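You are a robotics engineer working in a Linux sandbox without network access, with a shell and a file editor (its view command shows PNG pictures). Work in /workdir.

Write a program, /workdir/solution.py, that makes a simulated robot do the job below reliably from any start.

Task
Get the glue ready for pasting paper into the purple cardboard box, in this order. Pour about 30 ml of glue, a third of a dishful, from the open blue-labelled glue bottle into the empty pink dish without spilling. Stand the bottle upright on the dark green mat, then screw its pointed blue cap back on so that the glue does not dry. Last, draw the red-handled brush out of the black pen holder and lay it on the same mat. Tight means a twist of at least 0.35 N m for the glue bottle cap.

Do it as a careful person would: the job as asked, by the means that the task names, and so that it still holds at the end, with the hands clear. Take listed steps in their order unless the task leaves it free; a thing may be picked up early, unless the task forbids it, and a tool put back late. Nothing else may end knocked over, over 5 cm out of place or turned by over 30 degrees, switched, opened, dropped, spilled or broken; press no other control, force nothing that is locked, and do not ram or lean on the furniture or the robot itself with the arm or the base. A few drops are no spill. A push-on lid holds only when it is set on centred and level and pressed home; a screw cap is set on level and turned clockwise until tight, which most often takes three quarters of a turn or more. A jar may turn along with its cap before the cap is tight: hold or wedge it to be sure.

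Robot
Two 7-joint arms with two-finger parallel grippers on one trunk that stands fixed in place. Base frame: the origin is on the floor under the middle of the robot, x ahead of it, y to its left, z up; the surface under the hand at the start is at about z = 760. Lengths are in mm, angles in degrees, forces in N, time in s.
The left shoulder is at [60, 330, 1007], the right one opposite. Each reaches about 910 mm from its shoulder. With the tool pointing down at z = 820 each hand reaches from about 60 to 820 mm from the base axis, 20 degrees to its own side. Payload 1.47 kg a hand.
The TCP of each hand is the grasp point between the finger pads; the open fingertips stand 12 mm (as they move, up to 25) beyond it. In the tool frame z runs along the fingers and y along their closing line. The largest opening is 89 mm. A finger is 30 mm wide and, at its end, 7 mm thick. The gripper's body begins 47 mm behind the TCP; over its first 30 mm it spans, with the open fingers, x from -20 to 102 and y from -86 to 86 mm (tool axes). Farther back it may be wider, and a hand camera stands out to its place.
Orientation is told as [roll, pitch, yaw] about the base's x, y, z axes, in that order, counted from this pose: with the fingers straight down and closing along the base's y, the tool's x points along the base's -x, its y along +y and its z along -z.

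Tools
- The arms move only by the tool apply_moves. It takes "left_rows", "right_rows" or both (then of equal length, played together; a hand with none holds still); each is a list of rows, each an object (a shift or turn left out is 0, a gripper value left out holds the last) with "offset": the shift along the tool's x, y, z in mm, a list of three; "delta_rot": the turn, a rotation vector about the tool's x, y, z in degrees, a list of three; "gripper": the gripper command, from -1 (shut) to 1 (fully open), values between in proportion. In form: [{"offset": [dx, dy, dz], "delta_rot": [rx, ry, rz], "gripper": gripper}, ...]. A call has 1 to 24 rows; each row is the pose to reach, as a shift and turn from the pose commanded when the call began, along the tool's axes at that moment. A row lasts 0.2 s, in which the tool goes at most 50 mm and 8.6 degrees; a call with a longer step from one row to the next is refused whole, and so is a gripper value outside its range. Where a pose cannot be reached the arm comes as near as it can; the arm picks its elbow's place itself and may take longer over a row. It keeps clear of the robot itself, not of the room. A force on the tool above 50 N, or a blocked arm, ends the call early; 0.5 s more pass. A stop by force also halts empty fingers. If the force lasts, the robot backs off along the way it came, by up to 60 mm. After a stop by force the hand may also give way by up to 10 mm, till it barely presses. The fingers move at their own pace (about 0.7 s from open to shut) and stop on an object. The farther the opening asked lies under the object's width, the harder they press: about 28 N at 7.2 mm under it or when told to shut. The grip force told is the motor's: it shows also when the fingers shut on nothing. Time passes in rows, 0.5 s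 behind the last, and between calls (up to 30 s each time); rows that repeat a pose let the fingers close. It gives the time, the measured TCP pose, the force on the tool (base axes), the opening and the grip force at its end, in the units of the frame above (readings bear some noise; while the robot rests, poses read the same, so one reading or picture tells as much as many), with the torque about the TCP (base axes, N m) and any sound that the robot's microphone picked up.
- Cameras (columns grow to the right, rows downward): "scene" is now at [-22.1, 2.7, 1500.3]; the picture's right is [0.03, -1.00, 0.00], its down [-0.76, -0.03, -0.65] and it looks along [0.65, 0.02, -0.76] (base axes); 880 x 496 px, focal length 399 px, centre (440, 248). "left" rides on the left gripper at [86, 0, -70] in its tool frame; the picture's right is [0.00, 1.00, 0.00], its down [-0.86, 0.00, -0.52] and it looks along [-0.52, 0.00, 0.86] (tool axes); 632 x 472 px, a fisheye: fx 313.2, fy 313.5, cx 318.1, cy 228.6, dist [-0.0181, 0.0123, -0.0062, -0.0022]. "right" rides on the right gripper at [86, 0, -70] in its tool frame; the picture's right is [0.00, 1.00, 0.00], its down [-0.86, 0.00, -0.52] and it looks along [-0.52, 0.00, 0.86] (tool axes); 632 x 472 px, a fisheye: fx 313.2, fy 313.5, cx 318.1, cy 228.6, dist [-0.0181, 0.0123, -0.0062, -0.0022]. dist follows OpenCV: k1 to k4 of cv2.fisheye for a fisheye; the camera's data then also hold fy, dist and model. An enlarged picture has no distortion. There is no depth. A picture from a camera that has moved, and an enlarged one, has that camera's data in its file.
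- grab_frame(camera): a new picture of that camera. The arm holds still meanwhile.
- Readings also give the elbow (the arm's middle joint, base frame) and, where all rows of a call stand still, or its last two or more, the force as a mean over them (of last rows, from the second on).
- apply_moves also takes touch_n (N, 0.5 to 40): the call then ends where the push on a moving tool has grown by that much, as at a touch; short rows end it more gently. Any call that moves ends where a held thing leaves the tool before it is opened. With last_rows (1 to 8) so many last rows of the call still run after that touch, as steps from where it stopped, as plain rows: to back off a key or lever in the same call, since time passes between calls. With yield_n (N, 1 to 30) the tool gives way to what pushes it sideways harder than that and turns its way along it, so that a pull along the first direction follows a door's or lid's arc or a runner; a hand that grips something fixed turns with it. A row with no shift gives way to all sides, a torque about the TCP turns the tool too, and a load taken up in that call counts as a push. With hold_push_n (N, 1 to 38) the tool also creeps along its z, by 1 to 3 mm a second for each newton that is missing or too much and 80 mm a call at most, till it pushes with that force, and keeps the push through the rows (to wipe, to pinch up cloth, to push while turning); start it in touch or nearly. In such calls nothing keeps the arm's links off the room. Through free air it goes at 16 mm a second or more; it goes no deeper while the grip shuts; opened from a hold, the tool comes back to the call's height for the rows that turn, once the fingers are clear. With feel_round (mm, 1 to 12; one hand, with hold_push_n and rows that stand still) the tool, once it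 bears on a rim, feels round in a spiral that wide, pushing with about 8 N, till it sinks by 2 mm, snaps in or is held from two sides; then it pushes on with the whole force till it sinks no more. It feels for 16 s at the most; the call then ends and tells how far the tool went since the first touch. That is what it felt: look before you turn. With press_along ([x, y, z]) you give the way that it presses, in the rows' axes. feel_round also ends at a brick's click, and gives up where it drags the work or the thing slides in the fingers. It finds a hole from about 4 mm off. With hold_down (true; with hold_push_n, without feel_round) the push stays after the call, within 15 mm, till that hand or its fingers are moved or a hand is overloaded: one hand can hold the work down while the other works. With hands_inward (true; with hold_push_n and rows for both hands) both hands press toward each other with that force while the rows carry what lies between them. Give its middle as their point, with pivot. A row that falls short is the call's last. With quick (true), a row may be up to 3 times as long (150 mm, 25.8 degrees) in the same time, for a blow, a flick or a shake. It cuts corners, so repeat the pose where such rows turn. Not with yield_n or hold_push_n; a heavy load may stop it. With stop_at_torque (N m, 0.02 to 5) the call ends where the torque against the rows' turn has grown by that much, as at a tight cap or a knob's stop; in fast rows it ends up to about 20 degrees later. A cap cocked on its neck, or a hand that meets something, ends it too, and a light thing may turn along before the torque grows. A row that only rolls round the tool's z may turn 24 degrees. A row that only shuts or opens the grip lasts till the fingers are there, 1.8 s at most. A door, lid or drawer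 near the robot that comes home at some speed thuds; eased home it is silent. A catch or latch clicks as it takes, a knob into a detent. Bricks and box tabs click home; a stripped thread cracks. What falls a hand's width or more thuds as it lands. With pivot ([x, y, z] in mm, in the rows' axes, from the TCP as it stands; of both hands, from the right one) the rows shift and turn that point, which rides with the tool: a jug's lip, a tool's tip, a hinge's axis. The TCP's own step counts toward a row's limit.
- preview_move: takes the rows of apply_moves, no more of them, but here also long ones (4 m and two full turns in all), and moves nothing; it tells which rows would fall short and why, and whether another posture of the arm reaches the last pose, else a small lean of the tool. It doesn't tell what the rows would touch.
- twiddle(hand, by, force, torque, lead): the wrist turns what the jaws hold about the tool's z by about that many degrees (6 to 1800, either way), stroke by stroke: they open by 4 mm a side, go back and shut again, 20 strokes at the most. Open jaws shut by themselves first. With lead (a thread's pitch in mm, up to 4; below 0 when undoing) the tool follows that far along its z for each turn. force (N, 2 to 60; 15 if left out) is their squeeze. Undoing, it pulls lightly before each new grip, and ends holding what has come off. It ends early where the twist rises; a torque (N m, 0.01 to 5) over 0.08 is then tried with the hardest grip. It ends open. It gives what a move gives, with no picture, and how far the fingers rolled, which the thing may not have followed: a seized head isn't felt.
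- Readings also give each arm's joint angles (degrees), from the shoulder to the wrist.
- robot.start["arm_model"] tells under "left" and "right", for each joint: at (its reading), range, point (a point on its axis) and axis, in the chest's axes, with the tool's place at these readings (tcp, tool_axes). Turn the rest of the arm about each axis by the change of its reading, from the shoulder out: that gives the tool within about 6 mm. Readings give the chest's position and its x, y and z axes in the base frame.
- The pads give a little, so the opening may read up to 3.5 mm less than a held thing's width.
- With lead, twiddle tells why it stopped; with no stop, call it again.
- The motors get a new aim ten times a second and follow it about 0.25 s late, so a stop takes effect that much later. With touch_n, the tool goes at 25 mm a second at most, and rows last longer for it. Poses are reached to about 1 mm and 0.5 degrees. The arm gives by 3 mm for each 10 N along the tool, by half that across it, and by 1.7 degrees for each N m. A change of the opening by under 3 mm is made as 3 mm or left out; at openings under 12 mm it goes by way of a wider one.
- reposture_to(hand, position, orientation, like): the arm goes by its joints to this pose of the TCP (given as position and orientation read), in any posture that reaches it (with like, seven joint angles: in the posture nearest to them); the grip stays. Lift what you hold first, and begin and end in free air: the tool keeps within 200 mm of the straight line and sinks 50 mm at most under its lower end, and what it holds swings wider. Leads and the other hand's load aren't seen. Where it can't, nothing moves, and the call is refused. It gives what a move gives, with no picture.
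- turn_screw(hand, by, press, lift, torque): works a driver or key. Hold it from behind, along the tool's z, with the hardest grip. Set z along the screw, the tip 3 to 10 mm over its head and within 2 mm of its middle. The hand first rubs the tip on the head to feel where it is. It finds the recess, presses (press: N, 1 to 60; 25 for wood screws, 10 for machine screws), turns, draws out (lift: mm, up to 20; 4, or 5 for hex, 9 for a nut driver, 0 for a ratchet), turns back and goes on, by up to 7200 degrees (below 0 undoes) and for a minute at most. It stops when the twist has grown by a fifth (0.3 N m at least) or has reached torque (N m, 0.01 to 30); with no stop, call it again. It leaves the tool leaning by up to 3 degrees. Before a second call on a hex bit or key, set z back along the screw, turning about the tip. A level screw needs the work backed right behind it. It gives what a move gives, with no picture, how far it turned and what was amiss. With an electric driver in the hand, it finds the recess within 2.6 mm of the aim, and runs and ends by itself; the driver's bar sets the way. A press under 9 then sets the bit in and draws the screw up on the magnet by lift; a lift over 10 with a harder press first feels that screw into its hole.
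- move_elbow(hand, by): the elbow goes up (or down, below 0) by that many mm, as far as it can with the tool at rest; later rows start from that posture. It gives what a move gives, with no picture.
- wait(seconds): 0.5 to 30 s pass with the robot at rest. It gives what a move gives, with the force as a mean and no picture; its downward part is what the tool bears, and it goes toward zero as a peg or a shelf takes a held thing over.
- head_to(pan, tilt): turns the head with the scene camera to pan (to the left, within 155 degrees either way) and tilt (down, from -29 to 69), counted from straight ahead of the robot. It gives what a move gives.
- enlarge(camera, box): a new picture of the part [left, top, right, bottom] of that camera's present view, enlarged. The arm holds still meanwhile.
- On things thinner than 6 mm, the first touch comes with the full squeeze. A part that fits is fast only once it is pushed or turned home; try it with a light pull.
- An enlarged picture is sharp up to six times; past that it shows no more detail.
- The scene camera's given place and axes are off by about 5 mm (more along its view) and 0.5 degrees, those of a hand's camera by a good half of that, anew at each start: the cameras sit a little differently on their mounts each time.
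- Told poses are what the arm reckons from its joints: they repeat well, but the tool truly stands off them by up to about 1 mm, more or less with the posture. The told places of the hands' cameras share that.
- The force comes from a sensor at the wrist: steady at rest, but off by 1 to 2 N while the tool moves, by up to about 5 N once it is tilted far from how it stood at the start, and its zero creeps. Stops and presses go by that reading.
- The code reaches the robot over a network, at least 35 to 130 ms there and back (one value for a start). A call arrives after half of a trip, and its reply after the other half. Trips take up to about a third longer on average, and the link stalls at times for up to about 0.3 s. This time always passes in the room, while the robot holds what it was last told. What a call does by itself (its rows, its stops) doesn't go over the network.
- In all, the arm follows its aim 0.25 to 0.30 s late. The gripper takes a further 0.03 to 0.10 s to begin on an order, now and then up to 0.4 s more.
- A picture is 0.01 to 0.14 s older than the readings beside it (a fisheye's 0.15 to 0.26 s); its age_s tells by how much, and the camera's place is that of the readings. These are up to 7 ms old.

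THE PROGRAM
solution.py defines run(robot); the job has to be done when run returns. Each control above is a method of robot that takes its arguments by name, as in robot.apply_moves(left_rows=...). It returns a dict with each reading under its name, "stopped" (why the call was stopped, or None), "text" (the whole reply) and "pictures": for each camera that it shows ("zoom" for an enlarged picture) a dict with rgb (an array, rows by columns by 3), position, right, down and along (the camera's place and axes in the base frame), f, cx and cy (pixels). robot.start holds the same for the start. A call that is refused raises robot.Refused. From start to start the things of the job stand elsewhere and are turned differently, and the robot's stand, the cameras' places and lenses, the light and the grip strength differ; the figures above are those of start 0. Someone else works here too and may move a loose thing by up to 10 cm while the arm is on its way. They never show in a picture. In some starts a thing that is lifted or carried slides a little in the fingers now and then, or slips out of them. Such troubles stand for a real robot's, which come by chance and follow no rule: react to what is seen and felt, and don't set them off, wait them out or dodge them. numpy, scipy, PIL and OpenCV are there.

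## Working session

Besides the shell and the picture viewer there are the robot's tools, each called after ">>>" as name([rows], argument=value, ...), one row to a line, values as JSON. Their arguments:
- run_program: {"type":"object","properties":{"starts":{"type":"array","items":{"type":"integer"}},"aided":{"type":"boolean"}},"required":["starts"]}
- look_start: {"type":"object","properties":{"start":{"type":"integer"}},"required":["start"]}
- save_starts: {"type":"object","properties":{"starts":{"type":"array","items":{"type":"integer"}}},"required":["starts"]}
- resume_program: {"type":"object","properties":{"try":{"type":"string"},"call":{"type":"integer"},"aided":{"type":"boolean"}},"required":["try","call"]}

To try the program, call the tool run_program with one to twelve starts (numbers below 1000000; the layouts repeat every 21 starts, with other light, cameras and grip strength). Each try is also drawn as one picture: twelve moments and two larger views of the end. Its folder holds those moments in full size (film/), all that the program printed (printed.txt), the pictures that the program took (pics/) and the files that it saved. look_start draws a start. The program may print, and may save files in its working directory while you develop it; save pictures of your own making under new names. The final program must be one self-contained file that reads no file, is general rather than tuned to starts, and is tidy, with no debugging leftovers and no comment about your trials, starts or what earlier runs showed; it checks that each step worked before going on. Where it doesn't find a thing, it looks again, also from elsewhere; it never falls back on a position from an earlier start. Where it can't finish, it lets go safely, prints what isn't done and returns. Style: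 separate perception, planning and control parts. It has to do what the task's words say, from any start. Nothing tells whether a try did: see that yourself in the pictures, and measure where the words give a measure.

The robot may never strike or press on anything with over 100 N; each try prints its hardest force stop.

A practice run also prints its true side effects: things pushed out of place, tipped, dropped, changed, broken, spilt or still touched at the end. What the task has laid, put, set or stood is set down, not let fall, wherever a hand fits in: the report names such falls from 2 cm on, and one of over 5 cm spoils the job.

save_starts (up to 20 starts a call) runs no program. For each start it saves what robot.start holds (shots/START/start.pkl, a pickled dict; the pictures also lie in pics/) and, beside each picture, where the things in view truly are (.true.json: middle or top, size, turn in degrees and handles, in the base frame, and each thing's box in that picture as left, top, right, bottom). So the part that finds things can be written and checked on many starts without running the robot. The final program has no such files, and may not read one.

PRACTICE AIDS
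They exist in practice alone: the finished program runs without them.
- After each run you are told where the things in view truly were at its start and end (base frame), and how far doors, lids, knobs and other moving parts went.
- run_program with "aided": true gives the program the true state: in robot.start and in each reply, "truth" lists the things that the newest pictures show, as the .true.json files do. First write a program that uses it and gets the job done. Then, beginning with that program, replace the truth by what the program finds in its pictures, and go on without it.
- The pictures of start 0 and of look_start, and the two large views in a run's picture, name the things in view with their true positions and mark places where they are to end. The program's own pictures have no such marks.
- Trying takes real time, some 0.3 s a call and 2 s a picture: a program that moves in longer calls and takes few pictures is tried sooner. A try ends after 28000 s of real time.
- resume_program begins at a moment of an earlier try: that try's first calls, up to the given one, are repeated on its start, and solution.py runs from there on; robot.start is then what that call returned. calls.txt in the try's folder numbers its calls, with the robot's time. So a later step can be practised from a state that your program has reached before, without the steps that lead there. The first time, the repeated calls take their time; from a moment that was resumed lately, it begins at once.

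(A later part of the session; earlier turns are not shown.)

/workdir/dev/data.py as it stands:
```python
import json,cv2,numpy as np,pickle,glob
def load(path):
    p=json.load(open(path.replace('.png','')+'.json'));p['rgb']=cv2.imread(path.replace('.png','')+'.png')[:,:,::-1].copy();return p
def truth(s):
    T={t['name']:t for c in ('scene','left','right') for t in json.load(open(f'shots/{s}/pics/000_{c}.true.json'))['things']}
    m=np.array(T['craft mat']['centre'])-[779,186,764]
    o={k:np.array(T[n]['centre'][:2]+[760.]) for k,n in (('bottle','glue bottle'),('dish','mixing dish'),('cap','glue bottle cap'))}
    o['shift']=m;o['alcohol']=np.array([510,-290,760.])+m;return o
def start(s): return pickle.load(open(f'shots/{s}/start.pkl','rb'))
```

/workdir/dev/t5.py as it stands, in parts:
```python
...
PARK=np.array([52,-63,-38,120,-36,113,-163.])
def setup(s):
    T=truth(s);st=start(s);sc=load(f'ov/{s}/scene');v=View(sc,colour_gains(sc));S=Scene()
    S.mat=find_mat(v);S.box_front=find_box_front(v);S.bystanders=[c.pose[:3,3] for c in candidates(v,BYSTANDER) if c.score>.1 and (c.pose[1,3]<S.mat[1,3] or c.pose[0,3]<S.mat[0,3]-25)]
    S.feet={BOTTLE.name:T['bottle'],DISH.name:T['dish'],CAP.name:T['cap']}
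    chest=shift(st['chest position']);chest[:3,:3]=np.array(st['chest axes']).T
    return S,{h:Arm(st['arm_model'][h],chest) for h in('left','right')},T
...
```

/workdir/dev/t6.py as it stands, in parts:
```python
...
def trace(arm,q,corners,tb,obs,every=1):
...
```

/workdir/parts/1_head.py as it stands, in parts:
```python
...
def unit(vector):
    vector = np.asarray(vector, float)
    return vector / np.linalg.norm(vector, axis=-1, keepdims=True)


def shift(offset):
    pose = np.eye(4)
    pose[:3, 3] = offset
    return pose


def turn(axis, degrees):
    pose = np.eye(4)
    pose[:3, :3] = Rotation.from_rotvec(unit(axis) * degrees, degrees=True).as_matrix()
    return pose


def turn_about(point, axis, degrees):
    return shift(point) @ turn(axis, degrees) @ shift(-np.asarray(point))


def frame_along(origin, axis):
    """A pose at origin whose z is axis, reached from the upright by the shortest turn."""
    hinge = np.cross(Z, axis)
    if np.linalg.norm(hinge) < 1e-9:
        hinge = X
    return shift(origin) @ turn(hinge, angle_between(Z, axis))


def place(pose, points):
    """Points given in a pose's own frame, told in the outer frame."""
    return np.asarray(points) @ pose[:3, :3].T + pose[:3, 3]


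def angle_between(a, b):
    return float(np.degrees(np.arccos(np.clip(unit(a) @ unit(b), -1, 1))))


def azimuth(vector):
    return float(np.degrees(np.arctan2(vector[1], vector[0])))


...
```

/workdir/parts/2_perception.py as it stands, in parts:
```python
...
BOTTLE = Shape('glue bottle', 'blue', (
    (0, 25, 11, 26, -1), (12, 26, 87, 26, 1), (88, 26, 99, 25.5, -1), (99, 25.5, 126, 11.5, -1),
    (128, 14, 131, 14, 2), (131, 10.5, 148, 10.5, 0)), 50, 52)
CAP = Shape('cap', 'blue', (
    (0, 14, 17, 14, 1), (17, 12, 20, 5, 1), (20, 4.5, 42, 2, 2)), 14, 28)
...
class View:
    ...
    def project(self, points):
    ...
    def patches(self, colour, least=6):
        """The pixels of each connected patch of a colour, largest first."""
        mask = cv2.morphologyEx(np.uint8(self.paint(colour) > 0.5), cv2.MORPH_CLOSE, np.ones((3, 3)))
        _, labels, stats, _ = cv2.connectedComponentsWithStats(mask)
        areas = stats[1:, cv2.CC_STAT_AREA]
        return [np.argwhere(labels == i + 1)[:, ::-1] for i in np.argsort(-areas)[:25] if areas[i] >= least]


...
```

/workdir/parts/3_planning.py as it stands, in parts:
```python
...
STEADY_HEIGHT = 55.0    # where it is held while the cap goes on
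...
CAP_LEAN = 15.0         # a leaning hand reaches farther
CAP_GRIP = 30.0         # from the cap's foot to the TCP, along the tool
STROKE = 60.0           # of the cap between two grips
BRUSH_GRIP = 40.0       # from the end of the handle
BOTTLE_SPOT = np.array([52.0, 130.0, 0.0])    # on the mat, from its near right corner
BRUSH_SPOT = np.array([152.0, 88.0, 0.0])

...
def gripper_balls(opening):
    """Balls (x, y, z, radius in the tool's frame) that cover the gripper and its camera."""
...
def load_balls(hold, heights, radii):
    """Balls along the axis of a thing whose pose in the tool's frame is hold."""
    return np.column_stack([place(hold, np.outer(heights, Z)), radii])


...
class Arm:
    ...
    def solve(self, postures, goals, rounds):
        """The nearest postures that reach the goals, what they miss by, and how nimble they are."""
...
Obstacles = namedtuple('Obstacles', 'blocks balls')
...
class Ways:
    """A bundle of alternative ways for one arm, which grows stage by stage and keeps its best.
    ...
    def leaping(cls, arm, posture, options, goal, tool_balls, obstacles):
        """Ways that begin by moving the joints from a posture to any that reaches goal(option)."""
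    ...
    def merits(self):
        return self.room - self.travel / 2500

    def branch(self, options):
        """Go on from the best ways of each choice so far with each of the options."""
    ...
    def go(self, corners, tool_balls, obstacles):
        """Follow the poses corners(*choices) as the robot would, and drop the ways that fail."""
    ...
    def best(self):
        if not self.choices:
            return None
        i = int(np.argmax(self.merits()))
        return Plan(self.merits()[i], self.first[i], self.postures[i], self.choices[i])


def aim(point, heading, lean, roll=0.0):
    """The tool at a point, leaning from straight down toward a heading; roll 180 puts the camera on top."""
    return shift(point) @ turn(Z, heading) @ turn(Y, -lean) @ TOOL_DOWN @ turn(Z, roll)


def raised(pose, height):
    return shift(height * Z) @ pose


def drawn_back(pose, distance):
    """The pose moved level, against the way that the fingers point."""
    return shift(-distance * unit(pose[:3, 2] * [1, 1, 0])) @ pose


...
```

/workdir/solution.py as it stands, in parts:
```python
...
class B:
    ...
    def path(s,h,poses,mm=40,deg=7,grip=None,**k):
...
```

```bash
cd /workdir
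cat >> parts/2_perception.py <<'E'


Stroke = namedtuple('Stroke', 'origin normal ends')
Rod = namedtuple('Rod', 'end direction length')


def red_strokes(view):
    """Thin straight red patches, the longest first: each as its plane of sight and its end rays."""
    strokes = []
    for patch in view.patches('red', least=40):
        rays = view.rays(patch)
        _, spread, (_, along, normal) = np.linalg.svd(rays, full_matrices=False)
        if spread[1] > 4.5 * spread[2]:
            ends = rays[np.argsort(rays @ along)[[0, -1]]]
            strokes.append(Stroke(view.origin, normal, unit(ends - np.outer(ends @ normal, normal))))
    return sorted(strokes, key=lambda stroke: stroke.ends[0] @ stroke.ends[1])


def rod_from_strokes(strokes):
    """The red handle in space from its strokes in several views, from its higher end on."""
    normals = np.array([stroke.normal for stroke in strokes])
    direction = np.linalg.svd(normals)[2][-1]
    direction *= -np.sign(direction[2])
    levels = [stroke.normal @ stroke.origin for stroke in strokes]
    point = np.linalg.lstsq(np.vstack([normals, direction]), levels + [0], rcond=None)[0]
    spans = [sorted(np.linalg.lstsq(np.column_stack([direction, -ray]), stroke.origin - point, rcond=None)[0][0]
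                    for ray in stroke.ends) for stroke in strokes]
    first, last = np.median(spans, axis=0)
    return Rod(point + first * direction, direction, last - first)


def glue_share(view, dish):
    """The share of the dish's mouth that glue covers, seen from above."""
    reach = np.arange(-50, 50.1, 0.25)
    grid = dish + np.dstack([*np.meshgrid(reach, reach), np.full((len(reach),) * 2, DISH_HEIGHT)])
    pixels = np.float32(view.project(grid))
    redness = cv2.GaussianBlur(cv2.remap(view.redness, pixels, None, cv2.INTER_LINEAR), (0, 0), 2)
    outlines, _ = cv2.findContours(np.uint8(redness > 0.18), cv2.RETR_EXTERNAL, cv2.CHAIN_APPROX_SIMPLE)
    if not outlines:
        return None
    mouth = np.zeros(redness.shape, np.uint8)
    cv2.fillConvexPoly(mouth, cv2.convexHull(max(outlines, key=cv2.contourArea)), 1)
    if not 0.75 < mouth.sum() / 16 / (np.pi * DISH_RADIUS ** 2) < 1.15:
        return None
    inner = cv2.erode(mouth, np.ones((13, 13))) > 0
    return float(np.sum(redness[inner] < 0.15) / mouth.sum())
E
cat >> parts/3_planning.py <<'E'


def cap_grip(foot, heading):
    """The pose that takes the cap by its ribbed skirt."""
    return aim(foot + 12.6 * Z, heading, CAP_LEAN, 180) @ shift(-18 * Z)


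def cap_looks(foot, heading):
    """Two poses from which to see the cap from different sides."""
    return [raised(cap_grip(foot, heading + offset), 55) for offset in (35, -35)]


def over_mouth(bottle, heading, height):
    """The pose that has the cap's foot at a height above the bottle's mouth."""
    return cap_grip(bottle + (BOTTLE_HEIGHT + height) * Z, heading)


def add_screwing(ways, scene, others):
    """Extend ways that hold the cap by carrying it to the bottle and turning it there."""
    bottle, balls = scene.feet[BOTTLE.name], gripper_balls(38)
    facing = round(azimuth(bottle - ways.arm.points[0]))
    ways.branch([facing - np.sign(facing) * offset for offset in (10, 20)])
    ways.go(lambda *choices: [over_mouth(bottle, choices[-1], 50)], balls, Obstacles(scene.blocks([CAP.name]), others))
    turns = ((STROKE / 2, 10), (STROKE / 2, -12), (-STROKE / 2, -12), (0, -12), (0, 60))
    return ways.go(lambda *choices: [over_mouth(bottle, choices[-1] + angle, height) for angle, height in turns],
                   balls, Obstacles(scene.blocks([CAP.name, BOTTLE.name]), others))


def ways_to_cap(arm, posture, scene, others):
    """Ways to look at the cap, take it from above and lift it."""
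    foot, balls = scene.feet[CAP.name], gripper_balls(60)
    around = Obstacles(scene.blocks([CAP.name]), others)
    ways = Ways.leaping(arm, posture, range(-180, 180, 15), lambda heading: raised(cap_grip(foot, heading), 200),
                        balls, around)
    return ways.go(lambda heading: cap_looks(foot, heading) + [raised(cap_grip(foot, heading), height)
                                                               for height in (55, 12, 200)], balls, around)


def steadying(foot, heading):
    """Poses that lead to a hold on the standing bottle which leaves its neck free."""
    grip = aim(foot + STEADY_HEIGHT * Z, heading, 55) @ shift(-10 * Z)
    near = drawn_back(grip @ shift(-40 * Z), 45)
    return [raised(drawn_back(near, 70), 90), near, grip]


def ways_to_steady(arm, posture, scene, others, others_later):
    foot, blocks = scene.feet[BOTTLE.name], scene.blocks([CAP.name, BOTTLE.name])
    ways = Ways.leaping(arm, posture, range(-70, 71, 10), lambda heading: steadying(foot, heading)[0],
                        gripper_balls(89), Obstacles(scene.blocks([CAP.name]), others))
    ways.go(lambda heading: steadying(foot, heading)[1:], gripper_balls(76), Obstacles(blocks, others))
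    return ways.go(lambda heading: steadying(foot, heading)[2:], gripper_balls(52), Obstacles(blocks, others_later))


def brush_pose(rod):
    """A pose at the end of the brush's handle, with z toward the bristles."""
    return frame_along(rod.end, rod.direction)


def brush_grip(rod, style):
    """The pose that takes the handle; style is the way round it, the slant to it and the tool's roll."""
    around, slant, roll = style
    return (brush_pose(rod) @ shift(BRUSH_GRIP * Z) @ turn(Z, around) @ turn(Y, slant) @ turn(Z, roll)
            @ shift(-11 * Z))


def brush_approach(rod, style):
    grip = brush_grip(rod, style)
    return [raised(grip @ shift(-120 * Z), 60), grip @ shift(-70 * Z), grip]


def drawing_out(rod, grip):
    """Poses that ease the brush off the holder's rim and draw it out, or lift it where it lies."""
    lean = angle_between(-rod.direction, Z)
    if lean > 60:
        return [raised(grip, 10), raised(grip, 150)]
    foot = rod.end + BRUSH_LENGTH * rod.direction
    easing = turn_about(foot, np.cross(Z, rod.direction) + 1e-6 * X, lean / 3)
    out = -easing[:3, :3] @ rod.direction
    return [shift(length * out) @ easing @ grip for length in (12, 150)]


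def brush_landing(spot, heading, hold):
    """Poses above and on the mat, with the fingers beside the brush and the bristles a little lower."""
    along = hold[:3, 2]
    across = unit(Y - (Y @ along) * along)
    across *= np.sign(np.cross(along, across)[2])
    level = np.eye(4)
    level[:3, :3] = along, across, np.cross(along, across)
    level[:3, :3] *= np.array([[1], [-1], [-1]])
    down = turn(Z, heading) @ turn(Y, 4) @ level
    down = shift(spot - place(down @ hold, BRUSH_LENGTH / 2 * Z)) @ down
    tips = place(down, [(x, 0, 25) for x in (-15, 15)])
    down = raised(down, spot[2] - tips[:, 2].min())
    return [raised(down, 215), raised(down, 22), down]


def add_laying(ways, scene, hold_of, others):
    """Extend ways that hold the brush, as hold_of(*choices) tells, by laying it on the mat."""
    spot = place(scene.mat, BRUSH_SPOT)
    ways.branch(range(15, 61, 15))
    return ways.go(lambda *choices: brush_landing(spot, choices[-1], hold_of(*choices))[:2], gripper_balls(30),
                   Obstacles(scene.blocks(), others))


BRUSH_STYLES = list(itertools.product(range(0, 360, 15), (60, 75), (0, 180)))


def ways_to_brush(arm, posture, scene, rod, others):
    """Ways to take the brush by its handle, draw it out and lay it down."""
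    around, balls = Obstacles(scene.blocks(), others), gripper_balls(40)
    styles = [style for style in BRUSH_STYLES if brush_grip(rod, style)[0, 2] > 0.2]
    ways = Ways.leaping(arm, posture, styles, lambda style: brush_approach(rod, style)[0], balls, around)
    ways.go(lambda style: brush_approach(rod, style)[1:] + drawing_out(rod, brush_grip(rod, style)), balls, around)
    return add_laying(ways, scene, lambda style, _: np.linalg.inv(brush_grip(rod, style)) @ brush_pose(rod), others)
E
cat > dev/t10.py <<'E'
import sys;sys.path.insert(0,'dev')
from t6 import *
def sh(w):
    p=w.best();return 'NONE' if p is None else '%d %.2f %s %s %s'%(len(w.choices),w.room[np.argmax(w.merits())],p.first,p.last,p.choices)
for s in map(int,sys.argv[1:]):
    S,A,T=setup(s);S.mat[:2,3]=T['shift'][:2]+[622,-30];S.feet[BOTTLE.name]=b=place(S.mat,BOTTLE_SPOT);oth=A['right'].body(PARK,89)
    w=ways_to_cap(A['left'],PARK,S,oth);print(s,T['shift'],'cap',sh(w));add_screwing(w,S,oth);print('  screw',sh(w));p=w.best()
    if p:
        h=p.choices[-1];L=A['left'];q=np.array([p.last])
        def body(a,z): return L.body(L.solve(q,over_mouth(b,h+a,z)[None],10)[0][0],38)
        w=ways_to_steady(A['right'],PARK,S,body(0,50),np.vstack([body(a,-13) for a in(-30,0,30)]));print('  steady',sh(w))
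        print('     ',{c[0]:round(max(r for r,d in zip(w.room,w.choices) if d==c),2) for c in sorted(set(w.choices))})
    del S.feet[CAP.name];d=np.array([0,.5,-.866]);rod=Rod(np.array([816,-207,851])+T['shift']-99*d,d,90)
    w=ways_to_brush(A['right'],PARK,S,rod,A['left'].body(PARK,89));print('  brush',sh(w))
    print('     ',{c:round(max(r for r,d in zip(w.room,w.choices) if d[0]==c),2) for c in sorted({d[0] for d in w.choices})})
E
python3 dev/t10.py 0 2 7 12 | sed 's/np.float64//g;s/np.int64//g'
```

```text
0 [0. 0. 0.] cap 339 1.00 [  44.   23.    6.   83.   11.   81. -117.] [  43.   23.    7.   83.   11.   81. -117.] (-165,)
  screw 238 1.00 [ 64.   5.  -8. 112.  -3.  49.  13.] [ 35.  25. -16.  83.   2.  58.  19.] (-45, (-1))
  steady 107 0.67 [ 54.  18.  -2. 112. -80.  41. -66.] [ 45.  47.  -6.  85. -86.  29. -65.] (0,)
      {-10: (0.56), 0: (0.67), 10: (0.54), 20: (0.42), 30: (0.32), 40: (0.24), 50: (0.2)}
  brush 44 0.50 [ 49.  14. -41. 111. -31.  14. -96.] [ 36.  52. -15.  74.  35.  33. -42.] ((30, 60, 180), 45)
      {(0, 60, 0): (0.48), (15, 60, 0): (0.5), (15, 60, 180): (0.5), (30, 60, 0): (0.53), (30, 60, 180): (0.5), (45, 60, 0): (0.15), (45, 60, 180): (0.15), (315, 60, 0): (0.32), (330, 60, 0): (0.44), (345, 60, 0): (0.49)}
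2 [  0. -99.   0.] cap 281 1.00 [69. 22. -9. 89. -1. 55. 17.] [66. 22. -5. 89. -3. 55. 18.] (-45,)
  screw 240 0.82 [55. 22.  8. 89. -9. 55. 21.] [29. 33.  0. 70. -3. 62. 12.] (-45, (-18))
  steady 127 0.57 [ 54.  13.  -4. 120. -77.  46. -62.] [ 43.  40. -10.  98. -89.  31. -56.] (-10,)
      {-20: (0.56), -10: (0.57), 0: (0.45), 10: (0.35), 20: (0.26), 30: (0.21), 40: (0.2), 50: (0.24)}
  brush 68 0.63 [ 32.  17. -29.  99. -25.  31. -99.] [ 27.  44. -11.  87.  38.  31. -54.] ((45, 60, 180), 45)
      {(0, 60, 0): (0.48), (0, 60, 180): (0.48), (15, 60, 0): (0.5), (15, 60, 180): (0.5), (15, 75, 0): (0.1), (15, 75, 180): (0.11), (30, 60, 0): (0.56), (30, 60, 180): (0.56), (30, 75, 0): (0.06), (30, 75, 180): (0.08), (45, 60, 0): (0.64), (45, 60, 180): (0.63), (60, 60, 0): (0.13), (60, 60, 180): (0.13), (330, 60, 0): (0.44), (345, 60, 0): (0.49)}
7 [50.  0.  0.] cap 343 1.00 [  51.   27.   -8.   78.   18.   80. -110.] [  50.   27.   -6.   78.   17.   80. -110.] (-150,)
  screw 234 0.76 [ 50.  11.   2. 105.  -3.  50.   8.] [23. 35. -5. 67.  0. 63. 10.] (-45, (-9))
  steady 112 0.67 [ 87.  39. -45.  96. -42.  35. -83.] [ 62.  64. -37.  71. -35.  25. -88.] (-10,)
      {-10: (0.67), 0: (0.56), 10: (0.44), 20: (0.33), 30: (0.25), 40: (0.21), 50: (0.2)}
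  brush NONE
      {}
12 [  50. -100.    0.] cap 247 1.00 [63. 27. -7. 81.  0. 57. 12.] [61. 27. -4. 81. -2. 57. 13.] (-45,)
  screw 120 0.17 [60. 27. -3. 81. -2. 57. 13.] [31. 49. -9. 44.  4. 73.  9.] (-45, (-16))
  steady 112 0.60 [ 51.  18.  -6. 113. -77.  42. -66.] [ 40.  47. -10.  87. -83.  29. -64.] (-10,)
      {-10: (0.6), 0: (0.48), 10: (0.37), 20: (0.27), 30: (0.21), 40: (0.2), 50: (0.23)}
  brush 33 0.47 [ 46.  31. -62. 106. 114.  39. -70.] [ 47.  70. -60.  66.  82.  59. 117.] ((0, 60, 0), 45)
      {(0, 60, 0): (0.47), (0, 60, 180): (0.17), (15, 60, 0): (0.41), (15, 60, 180): (0.41), (30, 60, 0): (0.19), (30, 60, 180): (0.2), (345, 60, 0): (0.47)}
```

```bash
cd /workdir && wc -l parts/* && cat > dev/t11.py <<'E'
import sys;sys.path.insert(0,'dev')
from t6 import *
for s in (7,12):
    S,A,T=setup(s);S.mat[:2,3]=T['shift'][:2]+[622,-30];S.feet[BOTTLE.name]=b=place(S.mat,BOTTLE_SPOT);del S.feet[CAP.name]
    d=np.array([0,.5,-.866]);rod=Rod(np.array([816,-207,851])+T['shift']-99*d,d,90);oth=A['left'].body(PARK,89);R=A['right']
    obs=Obstacles(S.blocks(),oth);bl=gripper_balls(40)
    styles=[(15,60,180),(15,60,0),(345,60,0)]
    w=Ways.leaping(R,PARK,styles,lambda st:brush_approach(rod,st)[0],bl,obs)
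    for st in styles:
        I=[i for i,c in enumerate(w.choices) if c==(st,)];print(s,st,len(I))
        if I:
            i=max(I,key=lambda i:w.merits()[i]);g=brush_grip(rod,st);print(w.first[i],g[:3,2]*100)
            trace(R,w.first[i],brush_approach(rod,st)[1:]+drawing_out(rod,g)+brush_landing(place(S.mat,BRUSH_SPOT),45,np.linalg.inv(g)@brush_pose(rod))[:2],bl,obs)
E
python3 dev/t11.py | sed 's/np.float64//g;s/np.int64//g'
```

```text
  119 parts/1_head.py
  270 parts/2_perception.py
  437 parts/3_planning.py
  826 total
7 (15, 60, 180) 29
[  20.   19.  -14.  112.   -1.   -7. -138.] [ 84.   6. -55.]
   leg 0 [  15.   35.  -10.  104.   -1.  -15. -137.] nimble 0.15 margin 37 miss 0.0 (50, 'block', 7, 'ball', 12)
   leg 1 [  12.   49.   -7.   86.   -1.  -11. -137.] nimble 0.23 margin 38 miss 0.0 (8, 'block', 7, 'ball', 12)
   leg 2 [  27.   49.  -25.   84.    2.   -5. -136.] nimble 0.25 margin 38 miss 0.0 (21, 'block', 7, 'ball', 12)
   leg 3 [  18.   36.  -17.   81.   -1.    8. -144.] nimble 0.25 margin 31 miss 0.0 (67, 'block', 7, 'ball', 12)
   leg 4 [ 22.  75.  -2.   1.  12.  80. -22.] nimble 0.01 margin 4 miss 18.9 (63, 'block', 11, 'ball', 12)
   leg 5 [ 23.  97.  -2.  -3.  12.  68. -24.] nimble 0.07 margin 0 miss 66.2 (-16, 'block', 0, 'ball', 7)
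7 (15, 60, 0) 24
[ 48.  26. -39. 103.  75.   2. -22.] [ 84.   6. -55.]
   leg 0 [ 34.  40. -25.  87. 105.   0. -50.] nimble 0.08 margin 70 miss 0.0 (50, 'block', 7, 'ball', 7)
   leg 1 [ 29.  54. -25.  73.  89.   2. -32.] nimble 0.09 margin 64 miss 0.0 (8, 'block', 7, 'ball', 7)
   leg 2 [ 40.  58. -39.  76.  69.   4.  -9.] nimble 0.12 margin 60 miss 0.0 (21, 'block', 7, 'ball', 7)
   leg 3 [ 42.  48. -52.  76.  60.  18.  -2.] nimble 0.17 margin 63 miss 0.0 (67, 'block', 7, 'ball', 7)
   leg 4 [ 29.  62. -28.  26.  37.  72. 151.] nimble 0.01 margin 3 miss 8.5 (59, 'block', 11, 'ball', 7)
   leg 5 [ 36.  66. -26.  51.  44.  46. 139.] nimble 0.07 margin 27 miss 0.0 (10, 'block', 7, 'ball', 15)
7 (345, 60, 0) 28
[ 42.  30. -53. 107. 122.  48. -87.] [ 84.  44. -32.]
   leg 0 [ 37.  45. -48.  99. 133.  50. -90.] nimble 0.38 margin 42 miss 0.0 (31, 'block', 7, 'ball', 7)
   leg 1 [ 32.  57. -45.  81. 136.  45. -83.] nimble 0.34 margin 39 miss 0.0 (7, 'block', 7, 'ball', 7)
   leg 2 [ 38.  56. -48.  79. 129.  37. -82.] nimble 0.30 margin 43 miss 0.0 (20, 'block', 7, 'ball', 7)
   leg 3 [ 36.  47. -54.  77. 110.  41. -66.] nimble 0.30 margin 51 miss 0.0 (66, 'block', 7, 'ball', 7)
   leg 4 [ 34.  66. -57.  25.  65.  77. 147.] nimble 0.02 margin 28 miss 10.4 (58, 'block', 11, 'ball', 7)
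   leg 5 [ 45.  74. -54.  49.  73.  56. 133.] nimble 0.06 margin 30 miss 0.0 (10, 'block', 7, 'ball', 15)
12 (15, 60, 180) 28
[ 112.  -61.  -92.  104. -106.   36.  -90.] [ 84.   6. -55.]
   leg 0 [ 121.  -69. -102.   95. -118.   33.  -86.] nimble 0.28 margin 47 miss 0.0 (50, 'block', 7, 'ball', 12)
   leg 1 [ 133.  -78. -106.   78. -117.   30.  -92.] nimble 0.26 margin 38 miss 0.0 (8, 'block', 7, 'ball', 12)
   leg 2 [ 137.  -72. -107.   80. -119.   37.  -93.] nimble 0.28 margin 38 miss 0.0 (21, 'block', 7, 'ball', 12)
   leg 3 [ 133.  -65.  -98.   75. -101.   42. -111.] nimble 0.30 margin 40 miss 0.0 (67, 'block', 7, 'ball', 12)
   leg 4 [166. -70. -92.  50. -70.  76.  -8.] nimble 0.17 margin 9 miss 0.0 (62, 'block', 10, 'ball', 12)
   leg 5 [ 159.  -84. -100.   66.  -79.   58.   -2.] nimble 0.22 margin 13 miss 0.0 (10, 'block', 7, 'ball', 10)
12 (15, 60, 0) 29
[ 46.  27. -50. 103.  91.  15. -41.] [ 84.   6. -55.]
   leg 0 [ 37.  42. -44.  93. 111.  18. -54.] nimble 0.18 margin 64 miss 0.0 (50, 'block', 7, 'ball', 7)
   leg 1 [ 30.  56. -42.  76. 108.  19. -44.] nimble 0.19 margin 62 miss 0.0 (8, 'block', 7, 'ball', 7)
   leg 2 [ 36.  57. -46.  76.  96.  13. -37.] nimble 0.16 margin 61 miss 0.0 (21, 'block', 7, 'ball', 7)
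   leg 3 [ 36.  49. -56.  76.  78.  25. -21.] nimble 0.18 margin 63 miss 0.0 (67, 'block', 7, 'ball', 7)
   leg 4 [ 41.  58. -65.  50.  70.  76. 130.] nimble 0.16 margin 45 miss 0.0 (62, 'block', 10, 'ball', 7)
   leg 5 [ 46.  69. -57.  66.  80.  58. 117.] nimble 0.21 margin 48 miss 0.0 (10, 'block', 7, 'ball', 15)
12 (345, 60, 0) 27
[ 108.  -60. -102.  111.    4.   -4.  -37.] [ 84.  44. -32.]
   leg 0 [ 119.  -71. -108.  102.    1.   -7.  -42.] nimble 0.41 margin 45 miss 0.0 (27, 'block', 9, 'ball', 2)
   leg 1 [ 133.  -76. -112.   86.    2.   -5.  -42.] nimble 0.37 margin 40 miss 0.0 (6, 'block', 9, 'ball', 2)
   leg 2 [ 140.  -64. -122.   87.    4.   -7.  -39.] nimble 0.33 margin 35 miss 0.0 (20, 'block', 7, 'ball', 7)
   leg 3 [ 136.  -51. -122.   82.    8.    8.  -33.] nimble 0.31 margin 37 miss 0.0 (66, 'block', 7, 'ball', 7)
   leg 4 [ 175.  -48. -146.   55.  -15.   59.  157.] nimble 0.18 margin 0 miss 43.3 (92, 'block', 10, 'ball', 7)
   leg 5 [ 175.  -59. -148.   70.  -21.   35.  159.] nimble 0.21 margin 0 miss 8.9 (8, 'block', 7, 'ball', 15)
```

```bash
cd /workdir && python3 - <<'E'
s=open('parts/3_planning.py').read()
s=s.replace("BOTTLE_SPOT = np.array([52.0, 130.0, 0.0])    # on the mat, from its near right corner\nBRUSH_SPOT = np.array([152.0, 88.0, 0.0])",
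"BRUSH_SLANT = 60.0      # of the fingers to the brush\nBOTTLE_SPOT = np.array([50.0, 160.0, 0.0])    # on the mat, from its near right corner\nBRUSH_SPOT = np.array([48.0, 44.0, 0.0])      # of the handle's end")
s=s.replace("CAP_GRIP = 30.0         # from the cap's foot to the TCP, along the tool\n","")
a=s.index('def brush_grip(')
s=s[:a]+'''def brush_grip(rod, style):
    """The pose that takes the handle; style is the side from which it comes and the tool's roll."""
    side, roll = style
    return (brush_pose(rod) @ shift(BRUSH_GRIP * Z) @ turn(Z, side) @ turn(Y, BRUSH_SLANT) @ turn(Z, roll)
            @ shift(-11 * Z))


def brush_approach(rod, style):
    grip = brush_grip(rod, style)
    return [raised(grip @ shift(-120 * Z), 60), grip @ shift(-70 * Z), grip]


def drawing_out(rod, grip):
    """Poses that ease the brush off the holder's rim and draw it out, or lift it where it lies."""
    lean = angle_between(-rod.direction, Z)
    if lean > 60:
        return [raised(grip, 10), raised(grip, 150)]
    foot = rod.end + BRUSH_LENGTH * rod.direction
    easing = turn_about(foot, np.cross(Z, rod.direction) + 1e-6 * X, lean / 3)
    out = -easing[:3, :3] @ rod.direction
    return [shift(length * out) @ easing @ grip for length in (12, 155)]


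def brush_landing(spot, heading, hold):
    """Poses that bring the brush down with its end on the spot, its bristles a little lower."""
    along = hold[:3, 2]
    across = unit(np.cross(along, Z))
    level = np.eye(4)
    level[:3, :3] = along, across, np.cross(along, across)
    down = turn(Z, heading) @ turn(Y, 4) @ level
    down = shift(spot - place(down, hold[:3, 3])) @ down
    down = raised(down, spot[2] - place(down, [(-15, 0, 25), (15, 0, 25)])[:, 2].min())
    return [shift([-50, -40, 190]) @ down, raised(down, 70), raised(down, 18), down]


def add_laying(ways, scene, hold, others):
    """Extend ways that hold the brush by bringing it down to the mat."""
    spot, around = place(scene.mat, BRUSH_SPOT), Obstacles(scene.blocks(), others)
    held = np.vstack([gripper_balls(28), load_balls(hold, np.linspace(80, BRUSH_LENGTH - 8, 6), [10] * 6)])
    ways.branch(range(5, 36, 10)).go(lambda *choices: brush_landing(spot, choices[-1], hold)[:2], held, around)
    return ways.go(lambda *choices: brush_landing(spot, choices[-1], hold)[2:3], gripper_balls(28), around)


def ways_to_brush(arm, posture, scene, rod, roll, others):
    """Ways to take the brush by its handle, draw it out and lay it down."""
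    around, balls = Obstacles(scene.blocks(), others), gripper_balls(40)
    styles = [(side, roll) for side in range(0, 360, 10) if brush_grip(rod, (side, roll))[2, 2] < -0.2]
    ways = Ways.leaping(arm, posture, styles, lambda style: brush_approach(rod, style)[0], balls, around)
    ways.go(lambda style: brush_approach(rod, style)[1:] + drawing_out(rod, brush_grip(rod, style)), balls, around)
    return add_laying(ways, scene, np.linalg.inv(brush_grip(rod, styles[0])) @ brush_pose(rod), others)
'''
open('parts/3_planning.py','w').write(s)
s=open('dev/t10.py').read()
a=s.index("    w=ways_to_brush")
s=s[:a]+'''    for roll in(0,180):
      w=ways_to_brush(A['right'],PARK,S,rod,roll,A['left'].body(PARK,89));print('  brush',sh(w))
      print('     ',{c:round(max(r for r,d in zip(w.room,w.choices) if d[0]==c),2) for c in sorted({d[0] for d in w.choices})})
'''
s=s.replace(";print(s,T['shift'],'cap',sh(w))",";print(s,T['shift'])")
open('dev/t10.py','w').write(s)
E
python3 dev/t10.py 0 2 7 12 | sed 's/np.float64//g;s/np.int64//g'
```

```text
0 [0. 0. 0.]
  screw 233 1.00 [ 64.   5.  -8. 112.  -3.  49.  13.] [ 34.  22. -17.  87.   1.  57.  20.] (-45, (2))
  steady 135 0.66 [ 51.  22.   5. 107. -79.  45. -67.] [ 43.  51.   1.  80. -85.  34. -68.] (0,)
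      {-10: (0.52), 0: (0.66), 10: (0.57), 20: (0.45), 30: (0.35), 40: (0.26), 50: (0.21), 60: (0.2)}
  brush 134 0.61 [ 50.  20. -40.  99. -23.  29.  85.] [ 47.  50. -23.  82.  38.  28. 151.] ((40, 0), 35)
      {(0, 0): (0.48), (10, 0): (0.49), (20, 0): (0.52), (30, 0): (0.56), (40, 0): (0.61), (50, 0): (0.6), (60, 0): (0.01), (330, 0): (0.44), (340, 0): (0.5), (350, 0): (0.48)}
  brush 345 0.68 [ 20.  24.  -1.  82. -38.  52. -83.] [ 37.  48.  -9.  82. -11.  27.  36.] ((50, 180), 5)
      {(0, 180): (0.29), (10, 180): (0.49), (20, 180): (0.52), (30, 180): (0.56), (40, 180): (0.61), (50, 180): (0.68), (60, 180): (0.02), (350, 180): (0.29)}
2 [  0. -99.   0.]
  screw 240 0.95 [53. 22.  9. 90. -4. 54.  3.] [28. 29. -2. 76. -2. 60. 12.] (-60, (-16))
  steady 140 0.60 [ 55.  16.  -2. 115. -75.  48. -63.] [ 44.  42.  -8.  94. -85.  34. -59.] (-10,)
      {-20: (0.31), -10: (0.6), 0: (0.48), 10: (0.37), 20: (0.27), 30: (0.21), 40: (0.2), 50: (0.23), 60: (0.21)}
  brush 196 0.68 [ 16.  19.  -9.  91. -32.  42.  88.] [ 23.  40.  -1.  97.  18.  19. 152.] ((50, 0), 35)
      {(0, 0): (0.48), (10, 0): (0.49), (20, 0): (0.52), (30, 0): (0.56), (40, 0): (0.61), (50, 0): (0.68), (60, 0): (0.55), (330, 0): (0.44), (340, 0): (0.5), (350, 0): (0.48)}
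  brush 363 0.68 [ 11.  19.  -3.  91. -35.  43. -91.] [ 19.  40.   3.  97.  12.  18. -24.] ((50, 180), 35)
      {(0, 180): (0.48), (10, 180): (0.49), (20, 180): (0.52), (30, 180): (0.56), (40, 180): (0.61), (50, 180): (0.68), (60, 180): (0.57), (350, 180): (0.1)}
7 [50.  0.  0.]
  screw 234 0.85 [ 53.  11.  -1. 105.  -2.  50.   8.] [24. 32. -9. 72.  3. 62.  9.] (-45, (-7))
  steady 99 0.59 [ 52.  27.  -2. 100. -76.  40. -72.] [ 42.  58.  -3.  67. -76.  31. -78.] (0,)
      {-10: (0.47), 0: (0.59), 10: (0.46), 20: (0.36), 30: (0.26), 40: (0.21), 50: (0.2), 60: (0.24)}
  brush 165 0.56 [ 34.  22. -28.  99. -24.  16.  77.] [ 37.  58. -16.  65.  28.  34. 157.] ((30, 0), 35)
      {(0, 0): (0.48), (10, 0): (0.47), (20, 0): (0.52), (30, 0): (0.56), (40, 0): (0.4), (330, 0): (0.44), (340, 0): (0.5), (350, 0): (0.48)}
  brush 304 0.56 [ 28.  22. -21.  98. -30.  17. -99.] [ 34.  58. -11.  65.  21.  33. -20.] ((30, 180), 35)
      {(0, 180): (0.21), (10, 180): (0.49), (20, 180): (0.52), (30, 180): (0.56), (40, 180): (0.44)}
12 [  50. -100.    0.]
  screw 240 0.46 [52. 28.  7. 81. -8. 57. 17.] [26. 42. -1. 55. -2. 68. 12.] (-45, (-14))
  steady 107 0.63 [ 52.  21.  -4. 108. -75.  45. -67.] [ 41.  49.  -8.  83. -80.  32. -67.] (-10,)
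      {-10: (0.63), 0: (0.5), 10: (0.39), 20: (0.29), 30: (0.22), 50: (0.22), 60: (0.22)}
  brush 229 0.61 [ 21.  23. -19.  92. -22.  26.  74.] [ 28.  49. -10.  81.  29.  28. 145.] ((40, 0), 35)
      {(0, 0): (0.48), (10, 0): (0.49), (20, 0): (0.52), (30, 0): (0.56), (40, 0): (0.61), (50, 0): (0.34), (330, 0): (0.44), (340, 0): (0.5), (350, 0): (0.48)}
  brush 371 0.61 [  12.   22.  -10.   91.  -29.   28. -102.] [ 22.  48.  -3.  82.  19.  26. -29.] ((40, 180), 35)
      {(0, 180): (0.48), (10, 180): (0.49), (20, 180): (0.52), (30, 180): (0.56), (40, 180): (0.61), (50, 180): (0.34), (350, 180): (0.24)}
```

```bash
cd /workdir; ls; ls parts dev; cat parts/1_head.py
```

```text
dev
ov
parts
pics
runs
shots
solution.py
start0
view
dev:
base.py
col.py
data.py
e1.py
e2.py
e3.py
e4.py
e5.py
e6.py
iks.py
kin.py
ls.py
mont.py
null.py
t1.py
t10.py
t11.py
t2.py
t3.py
t4.py
t5.py
t6.py
t7.py
t8.py
t9.py
vol.py

parts:
1_head.py
2_perception.py
3_planning.py
"""Pour glue into the dish, stand and cap the bottle on the mat, and lay the brush beside it.

Lengths are in mm, angles in degrees, and poses are 4 x 4 matrices in the robot's base frame.
The file has four parts: geometry, perception, planning and control.
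"""
import itertools
from collections import namedtuple

import cv2
import numpy as np
from scipy.spatial.transform import Rotation

TABLE = 760.0
MAT_TOP = 765.0
BOTTLE_HEIGHT = 148.0
BOTTLE_RADIUS = 26.0
NECK_RADIUS = 11.0
CAP_HEIGHT = 42.0
CAP_RADIUS = 14.0
DISH_HEIGHT = 35.0
DISH_RADIUS = 40.0
BRUSH_LENGTH = 198.0


class Trouble(Exception):
    """A step did not work out; the message says how."""


# ======================================================================== geometry

X, Y, Z = np.eye(3)
TOOL_DOWN = np.diag([-1.0, 1.0, -1.0, 1.0])


def unit(vector):
    vector = np.asarray(vector, float)
    return vector / np.linalg.norm(vector, axis=-1, keepdims=True)


def shift(offset):
    pose = np.eye(4)
    pose[:3, 3] = offset
    return pose


def turn(axis, degrees):
    pose = np.eye(4)
    pose[:3, :3] = Rotation.from_rotvec(unit(axis) * degrees, degrees=True).as_matrix()
    return pose


def turn_about(point, axis, degrees):
    return shift(point) @ turn(axis, degrees) @ shift(-np.asarray(point))


def frame_along(origin, axis):
    """A pose at origin whose z is axis, reached from the upright by the shortest turn."""
    hinge = np.cross(Z, axis)
    if np.linalg.norm(hinge) < 1e-9:
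        hinge = X
    return shift(origin) @ turn(hinge, angle_between(Z, axis))


def place(pose, points):
    """Points given in a pose's own frame, told in the outer frame."""
    return np.asarray(points) @ pose[:3, :3].T + pose[:3, 3]


def angle_between(a, b):
    return float(np.degrees(np.arccos(np.clip(unit(a) @ unit(b), -1, 1))))


def azimuth(vector):
    return float(np.degrees(np.arctan2(vector[1], vector[0])))


def apart(a, b):
    """Distance of two points as seen from above."""
    return float(np.hypot(a[0] - b[0], a[1] - b[1]))


def pose_from_reading(position, orientation):
    pose = shift(position)
    pose[:3, :3] = Rotation.from_euler('xyz', orientation, degrees=True).as_matrix()
    return pose @ TOOL_DOWN


def orientation_reading(pose):
    return Rotation.from_matrix((pose @ TOOL_DOWN)[:3, :3]).as_euler('xyz', degrees=True).tolist()


def turn_between(start, end):
    """The rotation vector, in the outer frame, that turns start into end."""
    change = end[..., :3, :3] @ np.swapaxes(start[..., :3, :3], -1, -2)
    return Rotation.from_matrix(change).as_rotvec(degrees=True)


def blend(start, end, part):
    """The pose (or poses) a part of the way from start to end, going straight and turning evenly."""
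    pose = start + part * (end - start)
    spin = Rotation.from_rotvec(part * turn_between(start, end), degrees=True)
    pose[..., :3, :3] = spin.as_matrix() @ start[..., :3, :3]
    return pose


def steps_between(start, end, step, step_angle):
    length = np.linalg.norm(end[..., :3, 3] - start[..., :3, 3], axis=-1).max()
    angle = np.linalg.norm(turn_between(start, end), axis=-1).max()
    return max(1, int(np.ceil(max(length / step, angle / step_angle))))


def subdivide(start, corners, step, step_angle):
    """The way from start through corners, in steps no longer than step and step_angle."""
    poses = []
    for corner in corners:
        count = steps_between(start, corner, step, step_angle)
        poses += [blend(start, corner, i / count) for i in range(1, count + 1)]
        start = corner
    return poses
```

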